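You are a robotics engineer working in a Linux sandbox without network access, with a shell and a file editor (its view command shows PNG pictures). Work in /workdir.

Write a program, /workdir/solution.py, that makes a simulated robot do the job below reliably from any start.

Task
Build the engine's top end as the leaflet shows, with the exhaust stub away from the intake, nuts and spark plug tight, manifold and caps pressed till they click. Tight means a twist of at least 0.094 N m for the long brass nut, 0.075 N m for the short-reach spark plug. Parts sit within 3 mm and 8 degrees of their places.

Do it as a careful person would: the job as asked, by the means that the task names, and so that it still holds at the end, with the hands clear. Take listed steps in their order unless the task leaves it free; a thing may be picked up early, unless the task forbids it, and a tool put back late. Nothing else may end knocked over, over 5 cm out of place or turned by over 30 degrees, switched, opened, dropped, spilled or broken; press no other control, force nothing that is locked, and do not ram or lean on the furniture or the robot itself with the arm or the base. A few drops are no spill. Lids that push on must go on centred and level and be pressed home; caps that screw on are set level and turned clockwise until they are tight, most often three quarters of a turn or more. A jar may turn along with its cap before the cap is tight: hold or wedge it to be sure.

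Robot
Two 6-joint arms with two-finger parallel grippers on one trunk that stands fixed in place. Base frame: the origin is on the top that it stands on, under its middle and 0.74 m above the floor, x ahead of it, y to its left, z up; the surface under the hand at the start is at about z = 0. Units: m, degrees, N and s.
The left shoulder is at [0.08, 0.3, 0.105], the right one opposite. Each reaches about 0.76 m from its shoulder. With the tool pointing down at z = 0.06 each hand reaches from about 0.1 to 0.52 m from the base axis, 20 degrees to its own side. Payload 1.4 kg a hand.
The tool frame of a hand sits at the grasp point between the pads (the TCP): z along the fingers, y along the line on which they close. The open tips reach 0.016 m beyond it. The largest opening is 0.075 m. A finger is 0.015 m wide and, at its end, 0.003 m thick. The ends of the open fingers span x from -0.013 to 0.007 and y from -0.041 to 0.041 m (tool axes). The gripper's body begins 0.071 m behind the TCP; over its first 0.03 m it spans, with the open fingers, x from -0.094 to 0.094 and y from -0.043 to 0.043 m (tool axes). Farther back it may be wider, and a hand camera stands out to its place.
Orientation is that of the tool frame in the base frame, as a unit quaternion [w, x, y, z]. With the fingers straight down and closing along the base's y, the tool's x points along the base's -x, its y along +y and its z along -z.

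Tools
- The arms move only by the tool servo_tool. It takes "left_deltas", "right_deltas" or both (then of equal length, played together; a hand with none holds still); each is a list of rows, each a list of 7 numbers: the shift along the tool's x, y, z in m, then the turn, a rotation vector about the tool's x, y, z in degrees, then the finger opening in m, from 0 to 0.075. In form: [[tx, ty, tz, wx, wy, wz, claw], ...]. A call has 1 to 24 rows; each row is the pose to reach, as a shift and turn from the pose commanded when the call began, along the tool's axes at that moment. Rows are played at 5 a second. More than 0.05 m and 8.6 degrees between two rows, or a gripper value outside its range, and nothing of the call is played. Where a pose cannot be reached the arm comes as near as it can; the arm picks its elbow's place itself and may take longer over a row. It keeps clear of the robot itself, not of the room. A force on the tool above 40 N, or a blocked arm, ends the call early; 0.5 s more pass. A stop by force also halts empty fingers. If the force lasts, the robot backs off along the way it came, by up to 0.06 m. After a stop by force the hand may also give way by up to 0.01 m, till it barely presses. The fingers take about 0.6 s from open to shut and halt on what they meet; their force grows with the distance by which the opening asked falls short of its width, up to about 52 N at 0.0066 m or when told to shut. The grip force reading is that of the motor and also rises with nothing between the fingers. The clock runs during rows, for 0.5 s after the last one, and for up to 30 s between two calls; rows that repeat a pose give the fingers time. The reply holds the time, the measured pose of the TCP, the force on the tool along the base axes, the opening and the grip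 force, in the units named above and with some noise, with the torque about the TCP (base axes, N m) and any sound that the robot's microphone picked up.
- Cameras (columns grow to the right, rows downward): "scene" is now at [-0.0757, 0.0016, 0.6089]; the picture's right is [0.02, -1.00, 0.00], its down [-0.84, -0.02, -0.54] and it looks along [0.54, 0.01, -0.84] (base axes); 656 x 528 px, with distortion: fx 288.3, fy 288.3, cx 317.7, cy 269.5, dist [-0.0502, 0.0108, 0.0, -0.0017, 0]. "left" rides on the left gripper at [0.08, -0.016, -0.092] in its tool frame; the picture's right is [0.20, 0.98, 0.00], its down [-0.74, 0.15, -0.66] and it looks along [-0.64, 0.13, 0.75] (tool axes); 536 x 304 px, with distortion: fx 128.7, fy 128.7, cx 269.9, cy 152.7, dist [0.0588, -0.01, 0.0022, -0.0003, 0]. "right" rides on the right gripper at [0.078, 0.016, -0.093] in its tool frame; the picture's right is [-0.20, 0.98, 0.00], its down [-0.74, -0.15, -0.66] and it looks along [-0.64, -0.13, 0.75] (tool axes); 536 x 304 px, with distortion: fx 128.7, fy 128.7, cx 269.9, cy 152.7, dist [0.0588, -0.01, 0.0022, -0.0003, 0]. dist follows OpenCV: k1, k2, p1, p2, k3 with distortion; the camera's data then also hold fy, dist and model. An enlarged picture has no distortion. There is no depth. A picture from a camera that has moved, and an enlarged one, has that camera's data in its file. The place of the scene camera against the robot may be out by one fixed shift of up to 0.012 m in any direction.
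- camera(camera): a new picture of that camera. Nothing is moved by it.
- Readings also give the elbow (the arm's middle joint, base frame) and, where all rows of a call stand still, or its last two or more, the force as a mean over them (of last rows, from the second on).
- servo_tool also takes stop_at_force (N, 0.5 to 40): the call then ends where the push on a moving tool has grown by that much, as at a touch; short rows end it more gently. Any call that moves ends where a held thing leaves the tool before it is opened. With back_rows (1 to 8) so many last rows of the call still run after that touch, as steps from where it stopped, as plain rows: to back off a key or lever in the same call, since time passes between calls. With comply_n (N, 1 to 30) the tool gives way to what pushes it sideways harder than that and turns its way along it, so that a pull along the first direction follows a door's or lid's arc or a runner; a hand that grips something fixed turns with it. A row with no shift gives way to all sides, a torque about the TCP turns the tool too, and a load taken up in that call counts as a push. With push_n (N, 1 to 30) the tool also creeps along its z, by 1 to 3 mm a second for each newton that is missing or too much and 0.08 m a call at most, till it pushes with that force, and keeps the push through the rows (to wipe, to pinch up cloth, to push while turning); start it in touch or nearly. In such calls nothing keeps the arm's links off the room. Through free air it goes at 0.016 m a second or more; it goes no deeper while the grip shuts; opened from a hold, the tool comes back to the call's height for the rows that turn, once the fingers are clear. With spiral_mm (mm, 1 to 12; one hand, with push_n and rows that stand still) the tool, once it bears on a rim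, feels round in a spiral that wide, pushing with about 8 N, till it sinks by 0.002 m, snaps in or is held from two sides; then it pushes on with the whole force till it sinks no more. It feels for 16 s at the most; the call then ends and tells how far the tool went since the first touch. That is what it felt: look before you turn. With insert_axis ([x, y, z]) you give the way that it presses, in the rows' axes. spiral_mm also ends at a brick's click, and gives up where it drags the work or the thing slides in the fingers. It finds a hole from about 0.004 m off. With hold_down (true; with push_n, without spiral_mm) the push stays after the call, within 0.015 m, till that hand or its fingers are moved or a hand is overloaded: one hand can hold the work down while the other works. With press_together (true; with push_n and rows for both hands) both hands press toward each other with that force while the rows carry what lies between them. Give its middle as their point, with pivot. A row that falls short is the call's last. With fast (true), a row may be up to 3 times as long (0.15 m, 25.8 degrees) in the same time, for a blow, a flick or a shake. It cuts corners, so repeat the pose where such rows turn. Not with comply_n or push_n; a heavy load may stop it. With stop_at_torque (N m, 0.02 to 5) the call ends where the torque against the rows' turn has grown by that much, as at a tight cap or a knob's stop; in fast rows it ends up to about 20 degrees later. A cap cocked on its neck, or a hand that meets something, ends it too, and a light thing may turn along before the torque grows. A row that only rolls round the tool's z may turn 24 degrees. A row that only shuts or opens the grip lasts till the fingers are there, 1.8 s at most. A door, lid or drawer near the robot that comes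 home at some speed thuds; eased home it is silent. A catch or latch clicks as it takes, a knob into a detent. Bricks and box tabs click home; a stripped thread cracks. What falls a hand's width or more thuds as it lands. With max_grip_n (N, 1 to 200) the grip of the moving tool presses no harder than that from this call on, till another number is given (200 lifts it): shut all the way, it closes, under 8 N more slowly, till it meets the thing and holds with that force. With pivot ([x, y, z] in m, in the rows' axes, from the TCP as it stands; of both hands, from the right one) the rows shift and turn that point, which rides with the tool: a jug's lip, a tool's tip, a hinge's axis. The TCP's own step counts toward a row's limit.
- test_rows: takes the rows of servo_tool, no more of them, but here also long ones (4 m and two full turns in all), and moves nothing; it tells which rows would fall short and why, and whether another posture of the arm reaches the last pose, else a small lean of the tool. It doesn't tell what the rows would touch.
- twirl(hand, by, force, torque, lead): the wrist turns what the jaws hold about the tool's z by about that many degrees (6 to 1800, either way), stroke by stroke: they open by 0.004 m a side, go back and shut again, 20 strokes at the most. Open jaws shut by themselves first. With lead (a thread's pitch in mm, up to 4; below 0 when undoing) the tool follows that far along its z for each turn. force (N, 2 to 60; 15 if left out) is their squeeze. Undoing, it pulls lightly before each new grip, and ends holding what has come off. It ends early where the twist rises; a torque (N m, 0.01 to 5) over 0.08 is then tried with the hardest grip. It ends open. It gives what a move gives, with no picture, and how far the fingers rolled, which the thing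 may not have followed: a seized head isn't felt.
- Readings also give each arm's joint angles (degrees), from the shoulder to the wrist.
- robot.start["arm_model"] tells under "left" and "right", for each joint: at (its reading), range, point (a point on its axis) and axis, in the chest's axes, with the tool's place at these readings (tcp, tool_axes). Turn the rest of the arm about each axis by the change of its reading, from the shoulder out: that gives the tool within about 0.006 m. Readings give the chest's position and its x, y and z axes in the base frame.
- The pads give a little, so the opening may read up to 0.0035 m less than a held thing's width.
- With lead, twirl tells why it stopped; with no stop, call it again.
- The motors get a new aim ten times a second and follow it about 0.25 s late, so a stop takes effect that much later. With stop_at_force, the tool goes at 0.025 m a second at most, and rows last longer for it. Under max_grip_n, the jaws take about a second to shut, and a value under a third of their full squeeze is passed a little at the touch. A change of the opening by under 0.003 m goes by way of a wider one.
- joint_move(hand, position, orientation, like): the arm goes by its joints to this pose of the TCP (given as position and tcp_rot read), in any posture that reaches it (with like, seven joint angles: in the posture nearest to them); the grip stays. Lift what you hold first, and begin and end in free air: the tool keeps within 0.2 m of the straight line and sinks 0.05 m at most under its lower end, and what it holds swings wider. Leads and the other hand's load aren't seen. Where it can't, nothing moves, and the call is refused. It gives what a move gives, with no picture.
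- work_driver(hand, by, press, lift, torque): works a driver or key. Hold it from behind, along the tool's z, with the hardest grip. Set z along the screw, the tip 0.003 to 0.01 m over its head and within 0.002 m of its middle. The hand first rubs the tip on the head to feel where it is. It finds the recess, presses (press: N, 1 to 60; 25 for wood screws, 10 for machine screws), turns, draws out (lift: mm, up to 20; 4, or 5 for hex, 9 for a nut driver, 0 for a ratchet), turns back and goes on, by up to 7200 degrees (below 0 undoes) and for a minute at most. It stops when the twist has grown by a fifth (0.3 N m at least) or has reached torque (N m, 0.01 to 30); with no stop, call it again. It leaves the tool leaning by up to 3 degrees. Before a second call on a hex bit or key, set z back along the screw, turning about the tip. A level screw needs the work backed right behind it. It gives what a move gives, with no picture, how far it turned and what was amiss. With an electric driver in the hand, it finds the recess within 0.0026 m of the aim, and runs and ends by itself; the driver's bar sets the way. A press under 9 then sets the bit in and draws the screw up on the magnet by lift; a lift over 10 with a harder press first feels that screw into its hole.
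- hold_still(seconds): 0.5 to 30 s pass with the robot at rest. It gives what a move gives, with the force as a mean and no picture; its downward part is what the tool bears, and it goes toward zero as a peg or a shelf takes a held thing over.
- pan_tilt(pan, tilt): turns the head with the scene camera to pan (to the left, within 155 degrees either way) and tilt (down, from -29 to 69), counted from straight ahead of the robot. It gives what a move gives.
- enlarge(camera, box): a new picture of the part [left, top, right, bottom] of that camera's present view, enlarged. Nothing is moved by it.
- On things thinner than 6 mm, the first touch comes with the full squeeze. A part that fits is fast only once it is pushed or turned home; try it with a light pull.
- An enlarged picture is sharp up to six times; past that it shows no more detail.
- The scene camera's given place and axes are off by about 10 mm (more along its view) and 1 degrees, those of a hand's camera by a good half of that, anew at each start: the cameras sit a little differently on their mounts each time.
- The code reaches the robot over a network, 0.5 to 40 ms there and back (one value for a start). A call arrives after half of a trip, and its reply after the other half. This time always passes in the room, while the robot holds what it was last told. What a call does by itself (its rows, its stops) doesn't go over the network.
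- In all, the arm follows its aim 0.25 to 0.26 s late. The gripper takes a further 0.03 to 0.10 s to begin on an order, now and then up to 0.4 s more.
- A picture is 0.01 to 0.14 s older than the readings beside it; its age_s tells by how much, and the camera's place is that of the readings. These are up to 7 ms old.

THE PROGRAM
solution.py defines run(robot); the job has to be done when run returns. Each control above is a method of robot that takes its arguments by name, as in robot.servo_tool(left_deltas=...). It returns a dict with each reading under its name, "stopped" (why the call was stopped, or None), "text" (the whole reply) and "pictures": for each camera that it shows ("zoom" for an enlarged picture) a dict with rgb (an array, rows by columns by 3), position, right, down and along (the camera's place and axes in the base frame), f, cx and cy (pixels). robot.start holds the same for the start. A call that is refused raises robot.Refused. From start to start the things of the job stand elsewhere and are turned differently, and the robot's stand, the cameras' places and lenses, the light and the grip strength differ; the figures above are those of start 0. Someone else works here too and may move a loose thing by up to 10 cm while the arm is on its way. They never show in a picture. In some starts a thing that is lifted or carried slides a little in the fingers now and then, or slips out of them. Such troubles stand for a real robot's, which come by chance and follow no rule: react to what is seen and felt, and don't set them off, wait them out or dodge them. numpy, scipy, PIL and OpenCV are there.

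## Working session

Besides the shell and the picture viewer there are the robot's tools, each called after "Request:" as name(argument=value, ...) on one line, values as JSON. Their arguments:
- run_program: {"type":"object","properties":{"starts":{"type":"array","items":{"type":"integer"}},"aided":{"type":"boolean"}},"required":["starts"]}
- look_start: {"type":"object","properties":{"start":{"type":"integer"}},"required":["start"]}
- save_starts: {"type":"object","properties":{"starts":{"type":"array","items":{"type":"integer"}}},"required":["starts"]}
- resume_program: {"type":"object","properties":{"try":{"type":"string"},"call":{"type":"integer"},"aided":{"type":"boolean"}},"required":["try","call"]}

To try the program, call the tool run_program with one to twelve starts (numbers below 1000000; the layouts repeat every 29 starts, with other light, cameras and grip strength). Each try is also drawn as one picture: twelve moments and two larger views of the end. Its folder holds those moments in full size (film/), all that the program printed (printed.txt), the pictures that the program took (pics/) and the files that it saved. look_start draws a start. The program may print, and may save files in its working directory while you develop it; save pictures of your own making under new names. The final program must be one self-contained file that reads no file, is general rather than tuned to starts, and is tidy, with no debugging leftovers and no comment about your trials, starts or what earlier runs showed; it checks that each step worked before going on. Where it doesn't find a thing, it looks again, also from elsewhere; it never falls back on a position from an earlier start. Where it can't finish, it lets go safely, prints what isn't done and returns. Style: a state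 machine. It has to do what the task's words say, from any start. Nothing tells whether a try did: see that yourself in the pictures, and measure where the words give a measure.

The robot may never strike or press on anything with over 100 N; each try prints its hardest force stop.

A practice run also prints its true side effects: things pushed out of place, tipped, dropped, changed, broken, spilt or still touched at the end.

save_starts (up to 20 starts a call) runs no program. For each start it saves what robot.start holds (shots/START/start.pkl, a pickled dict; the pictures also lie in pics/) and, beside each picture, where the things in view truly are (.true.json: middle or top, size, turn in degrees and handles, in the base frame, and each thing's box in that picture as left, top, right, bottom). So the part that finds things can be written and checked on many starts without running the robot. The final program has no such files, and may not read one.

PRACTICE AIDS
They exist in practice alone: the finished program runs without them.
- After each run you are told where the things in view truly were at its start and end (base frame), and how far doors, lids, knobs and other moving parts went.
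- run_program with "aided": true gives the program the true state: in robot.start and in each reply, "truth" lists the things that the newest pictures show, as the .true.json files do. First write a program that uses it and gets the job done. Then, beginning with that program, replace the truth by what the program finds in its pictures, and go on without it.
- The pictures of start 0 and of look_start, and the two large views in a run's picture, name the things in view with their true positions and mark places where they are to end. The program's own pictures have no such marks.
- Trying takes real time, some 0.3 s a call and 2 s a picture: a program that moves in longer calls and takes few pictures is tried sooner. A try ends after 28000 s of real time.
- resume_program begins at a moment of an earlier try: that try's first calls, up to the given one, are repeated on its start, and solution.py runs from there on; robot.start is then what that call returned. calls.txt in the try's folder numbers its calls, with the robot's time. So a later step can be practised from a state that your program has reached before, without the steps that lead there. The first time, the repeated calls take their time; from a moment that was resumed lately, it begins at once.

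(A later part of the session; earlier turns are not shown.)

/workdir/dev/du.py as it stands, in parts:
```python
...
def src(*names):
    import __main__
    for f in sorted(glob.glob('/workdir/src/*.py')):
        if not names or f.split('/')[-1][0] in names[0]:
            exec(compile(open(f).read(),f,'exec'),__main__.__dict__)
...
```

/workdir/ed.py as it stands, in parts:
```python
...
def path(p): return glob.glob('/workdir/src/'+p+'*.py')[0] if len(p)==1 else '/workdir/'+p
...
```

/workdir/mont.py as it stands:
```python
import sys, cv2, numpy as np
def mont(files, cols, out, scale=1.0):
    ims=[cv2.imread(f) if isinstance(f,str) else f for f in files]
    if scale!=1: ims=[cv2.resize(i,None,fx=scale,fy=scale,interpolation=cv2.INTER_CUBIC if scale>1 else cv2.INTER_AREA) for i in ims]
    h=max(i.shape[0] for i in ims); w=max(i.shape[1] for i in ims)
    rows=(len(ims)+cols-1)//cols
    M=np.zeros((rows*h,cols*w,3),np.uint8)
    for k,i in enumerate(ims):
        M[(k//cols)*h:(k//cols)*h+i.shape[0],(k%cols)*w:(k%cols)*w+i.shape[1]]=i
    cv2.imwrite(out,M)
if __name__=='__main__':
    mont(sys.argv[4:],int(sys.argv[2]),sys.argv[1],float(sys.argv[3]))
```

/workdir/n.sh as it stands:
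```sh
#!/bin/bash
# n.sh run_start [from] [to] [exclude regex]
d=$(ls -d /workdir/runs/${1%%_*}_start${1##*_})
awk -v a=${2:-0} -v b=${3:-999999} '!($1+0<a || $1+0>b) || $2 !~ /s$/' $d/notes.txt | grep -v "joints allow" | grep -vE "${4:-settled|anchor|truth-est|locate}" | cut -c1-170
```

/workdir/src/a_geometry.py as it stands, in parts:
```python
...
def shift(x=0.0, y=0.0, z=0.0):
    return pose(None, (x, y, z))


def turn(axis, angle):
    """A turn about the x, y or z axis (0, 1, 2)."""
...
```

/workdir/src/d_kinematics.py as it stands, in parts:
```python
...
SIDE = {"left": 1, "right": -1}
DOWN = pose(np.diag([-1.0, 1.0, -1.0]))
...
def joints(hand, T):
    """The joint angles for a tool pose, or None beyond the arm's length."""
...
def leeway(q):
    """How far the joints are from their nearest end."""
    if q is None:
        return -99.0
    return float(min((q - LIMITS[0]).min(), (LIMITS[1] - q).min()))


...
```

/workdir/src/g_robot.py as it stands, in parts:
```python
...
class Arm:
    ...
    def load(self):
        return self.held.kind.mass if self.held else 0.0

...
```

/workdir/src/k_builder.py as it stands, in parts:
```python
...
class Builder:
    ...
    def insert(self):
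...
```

```bash
cd /workdir && ./n.sh 011_29 43 9999 "anchor|truth-est|locate" | cut -c1-150; ./n.sh 011_0 72 81 "xxx"; ./n.sh 011_0 220 228 "xxx" | head -12
```

```text
44 48s refind reed valve 0.67 [0.61 -0.03 -0.90 0.05 -0.10 -16.5] z 8.09
44 48s plan 0.08 right 0 0 36 8.00
44 48s == TAKE reed valve
46 50s settled 2 [-0.07 0.78 -0.08] trim [-0.27 -1.11 -1.10]
50 53s settled 4 [-0.35 0.69 1.09] trim [0.95 1.52 -0.36]
51 54s closed 19.10 [-0.06 0.82 -0.88 -0.00 -0.21 -0.07]
52 56s == OFFER reed valve
52 56s placing 0.07 0.00 0.00
54 58s == INSERT reed valve
55 58s inspect 0.68 [0.60 -0.12 -0.45 0.07 -1.19 -0.03]
56 58s both 0.62 [0.59 -0.06 -1.30 0.12 -1.93 0.02]
59 60s settled 3 [-0.29 0.73 -0.37] trim [-0.34 0.37 -1.37]
60 62s peck [0.85 -0.51 15.7 -0.05 -0.10 0.03] sunk 4.34
61 63s lower 0 [0.45 0.59 10.7 0.56 -0.36 0.03]
62 64s lower 0 [0.35 0.98 10.5 0.69 -0.40 -0.07]
63 67s lower 1 [0.39 0.31 10.9 0.67 -0.35 -0.33]
64 70s lower 2 [0.12 0.55 10.9 0.66 -0.34 -0.34]
65 73s lower 3 [0.14 0.33 11.1 0.51 -0.29 -0.34]
66 76s lower 4 [0.32 0.08 11.0 0.42 -0.24 -0.22]
67 79s lower 5 [0.08 0.26 11.1 0.50 -0.29 -0.23]
68 82s lower 6 [0.15 0.25 10.8 0.41 -0.24 -0.23]
68 82s STUCK
68 82s == RELEASE reed valve
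69 83s released [0.15 0.25 10.8 0.41 -0.24 -0.23]
70 84s == CHECK reed valve
71 84s check reed valve 0.66 [1.06 -0.22 -0.62 -0.32 -1.22 -0.00]
71 84s == CHOOSE manifold
71 84s plan 0.16 right 15 0 41.20 12.00
71 84s == APPROACH manifold
73 87s refind manifold 0.65 [-0.50 -0.01 0.50 -0.07 0.05 0.31] z 0.50
73 87s plan 0.16 right 15 0 41.20 11.99
73 87s == TAKE manifold
75 89s settled 2 [-0.51 0.24 -1.44] trim [0.19 -1.63 -1.42]
78 91s settled 3 [0.10 0.42 0.68] trim [-0.99 -1.40 -1.52]
79 92s closed 27.40 [-0.09 0.20 -0.64 0.27 0.11 0.12]
80 94s == OFFER manifold
80 94s placing 0.07 -15.00 0.00
82 96s == INSERT manifold
83 96s inspect 0.62 [0.48 -0.25 -0.55 0.52 -0.22 0.00]
84 96s both 0.65 [0.53 -0.31 0.22 0.67 0.64 -0.00]
87 99s settled 3 [0.24 -0.21 1.39] trim [0.98 -0.59 2.50]
88 100s peck [-0.49 -0.16 6.37 -0.33 0.39 0.21] sunk 3.13
89 105s stir [0.97 -1.39 5.96 0.18 0.36 0.02] sunk 3.54
89 105s == PRESS manifold
90 106s press 4 [0.77 -1.12 5.30 0.22 0.41 -0.09] [2.10 1.20 3.70]
91 107s !! ['heard: snap'] {'heard': 'snap'}
91 107s press 8 [0.71 -1.05 0.53 -0.25 0.92 -0.10] [1.50 3.10 6.70]
92 108s press 12 [0.42 -1.20 -0.94 -0.43 0.76 -0.10] [-0.20 1.50 13.2]
93 109s press 16 [0.45 -1.05 -1.38 -0.31 0.54 -0.09] [-1.30 0.80 14.2]
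94 110s press 20 [0.53 -1.14 -1.80 -0.43 0.42 -0.09] [0.10 -1.40 18.3]
95 110s press 25 [-0.36 -1.84 -3.31 -0.48 0.49 -0.09] [1.00 0.90 26.1]
96 111s press 30 [-0.86 -2.20 -5.31 -0.62 0.66 -0.16] [0.10 0.70 27.8]
97 113s == RELEASE manifold
98 114s released [0.31 -0.17 0.24 0.19 -0.02 -0.28]
99 115s == CHECK manifold
100 115s check manifold 0.59 [-0.18 -0.14 1.33 -0.12 -0.21 0.26]
100 115s == CHOOSE red cap
100 115s plan 0.12 right 300 0 49 8.99
100 115s == APPROACH red cap
102 119s refind red cap 0.68 [-0.70 1.09 1.62 -0.08 -0.03 2.31] z 1.62
102 119s plan 0.12 right 300 0 49 8.99
102 119s == TAKE red cap
103 120s settled 1 [0.11 -0.50 -1.88] trim [0.00 0.00 0.00]
105 122s settled 2 [-0.32 -0.33 -0.76] trim [0.14 -0.29 -1.24]
106 123s closed 33.70 [0.10 -0.63 -0.09 0.06 0.01 -0.20]
107 124s == OFFER red cap
107 124s placing 0.07 60.00 0.00
109 127s == INSERT red cap
110 127s inspect 0.69 [0.31 0.07 -0.11 -0.00 1.42 0.00]
111 127s both 0.69 [0.36 0.09 -0.17 0.00 1.48 0.00]
113 129s settled 2 [-0.05 0.43 0.22] trim [-0.45 0.42 -0.03]
114 130s peck [-0.76 0.16 6.45 0.03 0.38 -0.12] sunk 3.05
115 135s stir [-0.62 -0.11 4.80 0.22 0.12 -0.13] sunk 4.70
115 135s == PRESS red cap
116 136s press 4 [-0.51 -0.05 3.79 0.16 0.05 -0.13] [1.40 0.90 4.50]
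117 137s !! ['heard: snap'] {'heard': 'snap'}
117 137s press 8 [-0.46 -0.11 1.95 0.06 0.15 -0.13] [3.80 4.00 11.7]
118 138s press 12 [-1.15 0.16 0.87 -0.01 -0.00 -0.02] [2.50 0.70 13.5]
119 139s press 16 [-1.38 0.23 0.24 0.09 -0.13 -0.02] [0.20 -1.60 15.1]
120 140s press 20 [-1.30 0.29 -0.16 0.10 -0.14 -0.02] [1.70 -0.30 19.9]
121 141s press 25 [-1.92 -0.20 -1.26 -0.28 0.33 -0.04] [1.60 0.60 24.3]
122 142s !! ['heard: pop'] {'heard': 'pop'}
122 142s press 30 [-2.30 -0.60 -4.52 -0.41 0.48 -0.11] [1.90 2.10 29.8]
123 144s == RELEASE red cap
124 146s released [-1.12 0.76 1.63 0.50 -0.21 -0.17]
125 146s == CHECK red cap
126 146s check red cap 0.70 [-0.82 -0.13 1.54 0.02 0.95 0.04]
126 146s == CHOOSE 
73 79s anchor 0.77 197 [-0.24 -0.26 -0.46 0.13 -0.17 -0.27] surprise 2.00
73 79s refind dowel 0.63 [-4.25 3.31 0.53 -0.04 0.02 -3.07] z 0.53
73 79s    truth-est [-1.86 2.52 9.14] z [0.01 0.03] tilt 0 yaw -111.00
73 79s plan 1.31 right 330 20 23.70 10.00
73 79s == TAKE dowel
75 80s settled 2 [0.30 -0.06 0.03] trim [-0.34 -0.77 -1.59]
79 83s settled 4 [-0.30 0.37 -1.82] trim [-1.59 0.54 -5.00]
80 84s closed 8.10 [0.07 -0.94 2.06 0.23 0.52 -0.05]
81 86s == OFFER dowel
81 86s placing 1.11 -150.00 0.00
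  File "solution.py", line 1843, in run
    b.work(State.WAKE)
    ~~~~~~^^^^^^^^^^^^
  File "solution.py", line 1699, in work
    state = getattr(self, state.value)()
  File "solution.py", line 1765, in take
    raise Setback("the fingers missed the part")
<run_path>.Setback: the fingers missed the part

220 293s anchor 0.46 315 [0.29 0.53 -0.30 0.04 0.04 0.12] surprise 1.73
220 293s check head 0.24 [0.08 0.17 -0.17 0.20 0.82 -0.90]
220 293s    truth-est [-1.67 0.53 19.4] z [0.16 0.19] tilt 2 yaw 90.00
220 293s == CHOOSE washer
220 293s plan 2.18 left 0 -20 29 2.70
220 293s == APPROACH washer
222 298s anchor 0.65 370 [0.57 0.23 0.38 -0.17 0.10 0.12] surprise 1.89
222 298s refind washer 0.48 [-0.38 -0.34 0.69 0.02 -0.08 -2.73] z 9.69
222 298s    truth-est [-0.23 0.08 -0.04] z [0.01 0.01] tilt 0 yaw -91.00
222 298s plan 1.91 left 0 -20 29 3.39
222 298s == TAKE washer
224 300s settled 2 [-0.47 -0.33 0.00] trim [0.58 0.68 -1.32]
```

```bash
cd /workdir && cat dev/du.py && ls runs/011_start29/film runs/011_start29/pics | tr '\n' ' ' && python3 mont.py tmp/a.png 2 0.5 marks/011_start29/0056.jpg marks/011_start29/0084.jpg
```

```text
import numpy as np, json, glob, cv2, pickle
np.set_printoptions(precision=4,suppress=True,linewidth=170)
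def rundir(run): return '/workdir/runs/%03d_start%d'%run if isinstance(run,tuple) else sorted(glob.glob(f'/workdir/runs/{run}*'))[0]
def load(run,n):
    f=glob.glob(f'{rundir(run)}/pics/{int(n):03d}_*.png')[0]
    c={k:(np.array(v) if isinstance(v,list) else v) for k,v in json.load(open(f[:-4]+'.json')).items()}
    c['rgb']=cv2.imread(f)[:,:,::-1].copy(); return c
def log(run): return pickle.load(open(rundir(run)+'/log.pkl','rb'))
def ray(c,u,v): return c['along']+c['right']*(u-c['cx'])/c['f']+c['down']*(v-c['cy'])/c['f']
def hit(c,u,v,val,ax=2):
    d=ray(c,u,v); return c['position']+d*(val-c['position'][ax])/d[ax]
def src(*names):
    import __main__
    for f in sorted(glob.glob('/workdir/src/*.py')):
        if not names or f.split('/')[-1][0] in names[0]:
            exec(compile(open(f).read(),f,'exec'),__main__.__dict__)
def draw(view,items,scale=2,im=None,crop=None):
    im=cv2.resize(view.rgb[:,:,::-1],None,fx=scale,fy=scale,interpolation=cv2.INTER_CUBIC) if im is None else im
    cols=[(0,255,0),(0,0,255),(255,0,255),(255,255,0),(0,255,255)]
    for k,uv in enumerate(items):
        for u,v in (np.asarray(uv)+0.5)*scale-0.5:
            if abs(u)<1e4 and abs(v)<1e4: cv2.circle(im,(int(round(u)),int(round(v))),1 if scale>1 else 0,cols[k%5],-1)
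    return im
import sys; sys.path.insert(0,'/workdir')
from mont import mont
def pics(run):
    fs=sorted((int(f.split('/')[-1].split('_')[0]) for f in glob.glob(rundir(run)+'/pics/*.png') if '/000_' not in f))
    return [(n,e) for n,e in zip(fs,[l for l in log(run) if l['pics']])]
def tool(e,h):
    from scipy.spatial.transform import Rotation
    w,x,y,z=e[h+'_tcp_rot']; T=np.eye(4); T[:3,:3]=Rotation.from_quat([x,y,z,w]).as_matrix(); T[:3,3]=1000*np.array(e[h+'_position']); return T
runs/011_start29/film: 00_0s.png 01_13s.png 02_30s.png 03_41s.png 04_53s.png 05_67s.png 06_79s.png 07_90s.png 08_105s.png 09_119s.png 10_135s.png 11_150s.png  runs/011_start29/pics: 000_left.json 000_left.png 000_right.json 000_right.png 000_scene.json 000_scene.png 003_zoom.json 003_zoom.png 005_zoom.json 005_zoom.png 007_zoom.json 007_zoom.png 012_zoom.json 012_zoom.png 014_zoom.json 014_zoom.png 016_zoom.json 016_zoom.png 020_scene.json 020_scene.png 021_zoom.json 021_zoom.png 022_zoom.json 022_zoom.png 023_zoom.json 023_zoom.png 024_zoom.json 024_zoom.png 025_zoom.json 025_zoom.png 026_zoom.json 026_zoom.png 027_zoom.json 027_zoom.png 028_zoom.json 028_zoom.png 029_zoom.json 029_zoom.png 030_zoom.json 030_zoom.png 031_zoom.json 031_zoom.png 032_zoom.json 032_zoom.png 033_zoom.json 033_zoom.png 034_zoom.json 034_zoom.png 037_zoom.json 037_zoom.png 039_zoom.json 039_zoom.png 043_zoom.json 043_zoom.png 046_zoom.json 046_zoom.png 050_zoom.json 050_zoom.png 061_zoom.json 061_zoom.png 062_zoom.json 062_zoom.png 063_zoom.json 063_zoom.png 083_zoom.json 083_zoom.png 085_zoom.json 085_zoom.png 096_zoom.json 096_zoom.png 097_zoom.json 097_zoom.png 098_zoom.json 098_zoom.png 116_zoom.json 116_zoom.png 119_zoom.json 119_zoom.png 127_zoom.json 127_zoom.png 128_zoom.json 128_zoom.png 129_zoom.json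 129_zoom.png 146_zoom.json 146_zoom.png 
```

View /workdir/tmp/a.png

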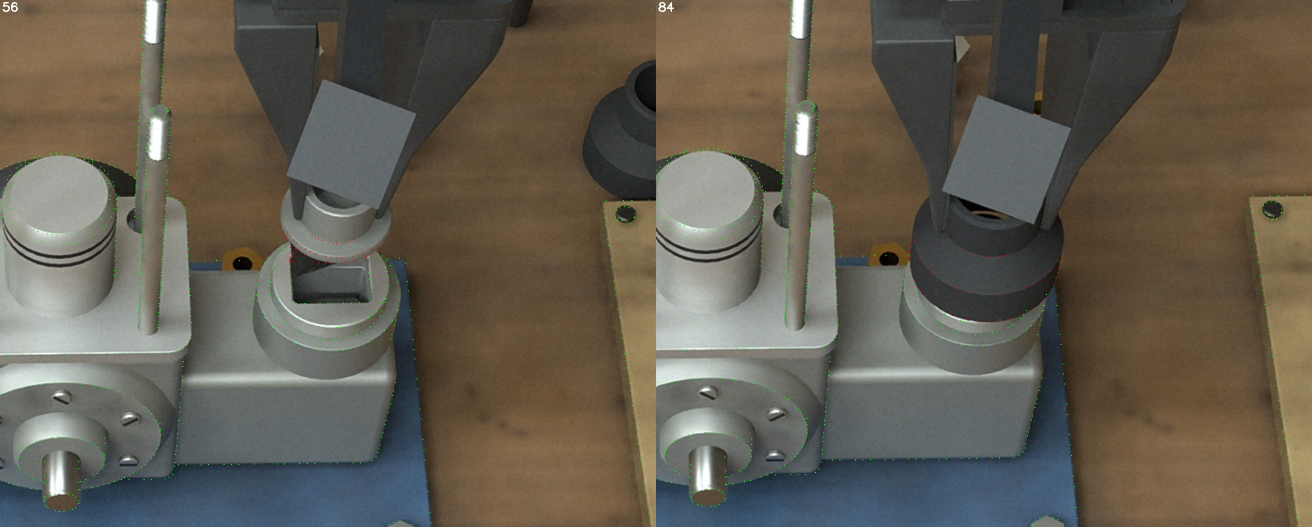

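View /workdir/runs/011_start29/film/06_79s.png

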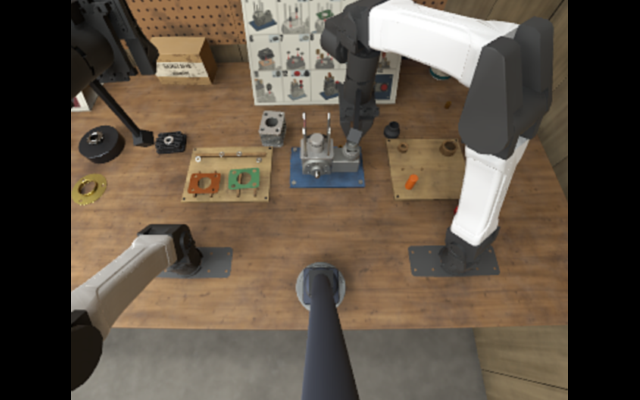

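```bash
cd /workdir && cat dev/p0.py dev/p1.py; sed -n '/^22[0-7] /p' runs/011_start0/log.txt | cut -c1-150; ./n.sh 011_0 223 226 xxx | tail -3
cat > dev/s1.py <<'E'
import sys; sys.path.insert(0,'/workdir/dev')
from du import *
src('abcd')
for bx,by in ((261,-45),(311,5),(261,106),(311,106)):
  for hand in SIDE:
    out=[]
    for lean in (-10,-15,-20,-25,-30,-40,20,30):
        ok=[az for az in range(-180,180,5) if leeway(joints(hand,shift(bx,by,193)@turn(2,az+(180 if lean>0 else 0)-SIDE[hand]*50)@turn(1,lean)@DOWN@shift(z=-10.5)))>3]
        out.append('%d:%d'%(lean,5*len(ok)))
    print(bx,by,hand,*out)
E
python3 dev/s1.py
```

```text
exec(open('/workdir/dev/header.py').read())
from du import *
src(); DEV.out=print
st=pickle.load(open('/workdir/shots/0/start.pkl','rb'))
class R: start=st
b=Builder(R); W=b.world; W.calibration=Calibration(310.7,5.5); W.leaflet=shift(225,-25)
for a in b.rig.arms: a.aim=a.q=PARKED
arm=b.rig.arms[0]
exec(open('/workdir/dev/header.py').read())
from du import *
src(); DEV.out=print
st=pickle.load(open('/workdir/shots/0/start.pkl','rb'))
class R: start=st
b=Builder(R); W=b.world; W.calibration=Calibration(310.7,5.5); W.leaflet=shift(225,-25)
for a in b.rig.arms: a.aim=a.q=PARKED
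arm=b.rig.arms[0]
for arm in b.rig.arms:
  for post in ((60, 245, 28, 0),(130, 165, 20, 50 * SIDE[arm.hand])):
    q=arm.told(facing(arm,np.zeros(3),*post)); t=time.time(); r=route(arm,q); print(q,len(r),len(arm.rows(r,45)),time.time()-t)
P={DOWEL:(-30,-390,0),BASE_GASKET:(-42,185,17),CYLINDER:(115,118,0),HEAD_GASKET:(-52,285,17),HEAD:(82,408,0),WASHER:(34,252,17),NUT:(117,-118,0),PLUG:(135,-82,0),SUPPRESSOR:(-50,-230,9),REED:(-5,-268,9),MANIFOLD:(120,-200,0),DUST_CAP:(-130,-350,0)}
for step in STEPS:
    k=step.kind; part=Part(k,k.resting(*P[k],90,0),1); W.parts.append(part); t=time.time()
    c,g=Planner(W,b.rig.arms,step,part,[]).direct(part.T)
    if g:
        pl=Placing(g.arm,step,inv(g.tool)@g.T,g.hold[0],W.solids(but=part))
        note(k.name,c,g.arm.hand,g.azimuth,g.lean,g.opening,g.overlap,g.arm.reading(g.tool),pl.cost,pl.release,g.arm.reading(shift(z=step.entry+9)@pl.seat@inv(g.T)@g.tool),time.time()-t)
    else: note(k.name,'none',time.time()-t)
    part.T=step.seat; part.seat=step
221 298s servo_tool left 19 {} [326.4 152.8 48.5] F [2.50 -0.80 2.00] M [-0.02 0.08 -0.04] w 28.60 0.10 wall 754 cpu 21
223 300s servo_tool left 2 {} [326.1 156.7 35.1] F [1.50 -1.60 -0.20] M [0.12 0.06 0.09] w 28.60 0.00 wall 757 cpu 21
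224 300s servo_tool left 1 {} [327.4 158.0 33.2] F [-0.20 -1.30 0.60] M [0.08 0.03 0.03] w 28.60 0.00 wall 757 cpu 21
225 301s servo_tool left 2 {} [327.3 158.0 26.1] F [-1.10 0.80 1.60] M [0.07 0.04 0.01] w 28.60 0.00 wall 759 cpu 21
226 302s servo_tool left 1 {} [327.3 158.0 26.1] F [0.50 -0.30 1.70] M [0.03 0.04 0.03] w 28.60 0.10 wall 759 cpu 21
227 303s servo_tool left 2 {'max_grip_n': 200} [327.4 156.7 29.0] F [-0.40 0.10 3.50] M [0.10 0.10 0.06] w 0.00 40.30 wall 760 cpu 21
    raise Setback("the fingers missed the part")
<run_path>.Setback: the fingers missed the part

261 -45 left -10:0 -15:0 -20:75 -25:105 -30:120 -40:135 20:10 30:30
261 -45 right -10:0 -15:90 -20:115 -25:130 -30:130 -40:140 20:30 30:45
311 5 left -10:0 -15:0 -20:85 -25:115 -30:125 -40:135 20:20 30:35
311 5 right -10:0 -15:0 -20:85 -25:105 -30:120 -40:135 20:15 30:30
261 106 left -10:35 -15:100 -20:120 -25:125 -30:130 -40:135 20:30 30:50
261 106 right -10:0 -15:0 -20:0 -25:65 -30:95 -40:120 20:0 30:20
311 106 left -10:0 -15:90 -20:120 -25:130 -30:130 -40:140 20:30 30:50
311 106 right -10:0 -15:0 -20:0 -25:0 -30:75 -40:110 20:0 30:10
```

```bash
cd /workdir && grep -h '!!' runs/011_start58/notes.txt | cut -c1-700 | head -8; grep -h 'joints allow' runs/0*/notes.txt | head -2 | cut -c1-500; cat runs/011_start58/printed.txt | tail -5; python3 - <<'E'
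import json
d=json.load(open('/workdir/shots/10/pics/000_scene.true.json')) if __import__('os').path.exists('/workdir/shots/10/pics/000_scene.true.json') else None
print(str(d)[:900])
E
```

```text
96 93s !! ["right hand out of reach, approached as far as the arm can: row 1 (row 1: the arm would meet the robot's body; short by 0.015 m and 0.0 degrees)"] {'right hand out of reach, approached as far as the arm can': "row 1 (row 1: the arm would meet the robot's body; short by 0.015 m and 0.0 degrees)"}
97 93s !! ["right hand out of reach, approached as far as the arm can: row 1 (row 1: the arm would meet the robot's body; short by 0.004 m and 0.0 degrees)"] {'right hand out of reach, approached as far as the arm can': "row 1 (row 1: the arm would meet the robot's body; short by 0.004 m and 0.0 degrees)"}
102 96s !! ["right hand out of reach, approached as far as the arm can: row 2 (row 2: the arm would meet the robot's body; short by 0.004 m and 0.0 degrees)"] {'right hand out of reach, approached as far as the arm can': "row 2 (row 2: the arm would meet the robot's body; short by 0.004 m and 0.0 degrees)"}
104 98s !! ["right hand out of reach, approached as far as the arm can: row 2 (row 2: the arm would meet the robot's body; short by 0.003 m and 0.0 degrees)"] {'right hand out of reach, approached as far as the arm can': "row 2 (row 2: the arm would meet the robot's body; short by 0.003 m and 0.0 degrees)"}
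107 101s !! ['right hand out of reach, approached as far as the arm can: row 10 (row 10: joint 4 at its end (1 is at the shoulder); short by 0.002 m and 5.0 degrees)'] {'right hand out of reach, approached as far as the arm can': 'row 10 (row 10: joint 4 at its end (1 is at the shoulder); short by 0.002 m and 5.0 degrees)'}
1 1s !! ["left joints allow a turn about the tool's z of: [120.0, -120.0]"] {"left joints allow a turn about the tool's z of": [120.0, -120.0]}
2 3s !! ["left joints allow a turn about the tool's z of: [120.0, -120.0]"] {"left joints allow a turn about the tool's z of": [120.0, -120.0]}
    ~~~~~~~~~~^^^^^^^^^^^^^^^^^^^^^^^^^^^^^^^^^^^^^^^^^^^^^^^^^^^^^^^^^^^^^^^^
  File "solution.py", line 1224, in travel
    raise Setback("the arm didn't get where it was sent")
<run_path>.Setback: the arm didn't get where it was sent

{'time_s': 0.0, 'things': [{'name': 'hollow dowel', 'centre': [0.42, -0.023, 0.01], 'size': [0.01, 0.01, 0.019], 'yaw': -15.0, 'tilt': 0, 'foot_top_z': [0.0, 0.019], 'box': [354, 198, 359, 206]}, {'name': 'hollow dowel', 'centre': [0.497, -0.005, 0.01], 'size': [0.01, 0.01, 0.019], 'yaw': 11.0, 'tilt': 0, 'foot_top_z': [0.0, 0.019], 'box': [350, 172, 354, 180]}, {'name': 'green base gasket', 'centre': [0.258, 0.23, 0.018], 'size': [0.078, 0.058, 0.001], 'yaw': -90.0, 'tilt': 0, 'foot_top_z': [0.017, 0.018], 'box': [209, 234, 250, 262]}, {'name': 'finned cylinder', 'centre': [0.443, 0.29, 0.028], 'size': [0.093, 0.058, 0.056], 'yaw': 145.0, 'tilt': 0, 'foot_top_z': [0.0, 0.056], 'box': [198, 156, 243, 201]}, {'name': 'copper head gasket', 'centre': [0.269, 0.328, 0.018], 'size': [0.078, 0.058, 0.001], 'yaw': -90.0, 'tilt': 0, 'foot_top_z': [0.017, 0.018], 'box': [165, 225, 207, 251]}, {'n
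```

```bash
cd /workdir && sed -n '/^13[6-9] /p;/^14[0-6] /p;/^19[89] /p;/^20[0-9] /p' runs/011_start0/log.txt | cut -c1-110; ./n.sh 011_0 143 146 "anchor|truth" | head -2;  ./n.sh 011_0 206 209 "anchor|truth" | head -2; python3 - <<'E'
import cv2,numpy as np
a=cv2.imread('/workdir/runs/011_start29/pics/063_zoom.png')[150:330,260:420]
b=cv2.imread('/workdir/runs/011_start29/pics/062_zoom.png')[40:260,160:380]
c=cv2.imread('/workdir/runs/011_start29/pics/050_zoom.png')[60:240,180:360]
o=np.hstack([cv2.resize(x,None,fx=400/len(x),fy=400/len(x),interpolation=cv2.INTER_CUBIC) for x in (a,b,c)])
cv2.imwrite('/workdir/tmp/a.png',(255*(o/255.)**0.7).astype(np.uint8))
E
```

```text
136 157s servo_tool right 1 {} [406.4 133.0 58.1] F [1.90 2.80 1.70] M [-0.07 0.04 0.05] w 72.40 0.00 wall 247
137 158s servo_tool right 2 {'max_grip_n': 200} [406.0 132.9 58.6] F [1.00 2.20 -1.20] M [-0.11 0.08 0.03] w 5
138 160s servo_tool right 6 {} [403.5 128.6 82.8] F [-2.80 -2.70 -5.00] M [-0.01 -0.03 -0.02] w 57.80 51.70 wa
139 165s servo_tool right 22 {} [309.9 3.80 236.6] F [-2.80 -3.00 -5.90] M [0.08 -0.07 0.06] w 57.80 52.10 wal
143 166s servo_tool right 1 {} [310.6 2.60 235.4] F [2.20 1.20 2.60] M [-0.07 0.00 -0.06] w 57.80 52.30 wall 2
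144 167s servo_tool right 1 {} [310.6 5.50 233.1] F [4.50 2.90 1.90] M [0.05 0.05 0.12] w 57.80 51.70 wall 269
145 167s servo_tool right 1 {} [309.1 7.10 228.6] F [-1.60 -0.90 -5.60] M [0.04 -0.05 0.05] w 57.80 52.20 wall
146 169s servo_tool right 3 {} [308.9 7.90 221.0] F [2.30 0.60 -1.50] M [-0.02 0.02 0.06] w 57.80 51.80 wall 2
198 256s servo_tool left 1 {} [391.7 411.3 19.4] F [0.70 0.60 0.20] M [-0.02 0.03 -0.02] w 65.00 0.00 wall 580
199 258s servo_tool left 2 {'max_grip_n': 200} [392.0 411.2 19.5] F [0.90 0.20 1.20] M [-0.12 0.02 -0.01] w 57
200 259s servo_tool left 5 {} [390.6 410.2 46.8] F [-2.90 -0.40 -2.80] M [0.03 -0.10 -0.02] w 57.60 51.80 wall
201 264s servo_tool left 24 {} [310.5 9.50 255.7] F [-2.10 3.20 -5.70] M [-0.06 -0.08 0.00] w 57.60 51.90 wall
202 266s servo_tool left 4 {} [310.6 8.40 205.5] F [0.20 -0.70 0.30] M [0.03 0.01 -0.03] w 57.60 52.00 wall 59
206 267s servo_tool left 1 {} [310.1 8.50 200.6] F [3.10 -2.40 1.60] M [0.02 -0.02 -0.07] w 57.60 51.60 wall 6
207 268s servo_tool left 1 {} [311.3 6.20 200.4] F [-4.30 5.10 -6.40] M [-0.02 -0.08 0.00] w 57.60 51.70 wall 
208 268s servo_tool left 1 {} [310.1 5.20 201.5] F [-3.90 5.80 -7.20] M [-0.02 -0.05 -0.08] w 57.60 52.40 wall
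209 269s servo_tool left 3 {} [310.2 5.40 194.1] F [0.80 -0.70 0.80] M [0.04 0.02 0.00] w 57.60 52.30 wall 603
145 167s settled 3 [0.59 0.96 8.11] trim [0.10 5.00 5.00]
146 169s peck [-2.12 -2.91 79.3 -2.68 1.78 -0.51] sunk 13.67
208 268s settled 3 [0.11 0.41 0.99] trim [-0.44 -2.65 2.34]
209 269s peck [-0.78 0.16 30.2 1.16 0.79 0.04] sunk 5.81
```

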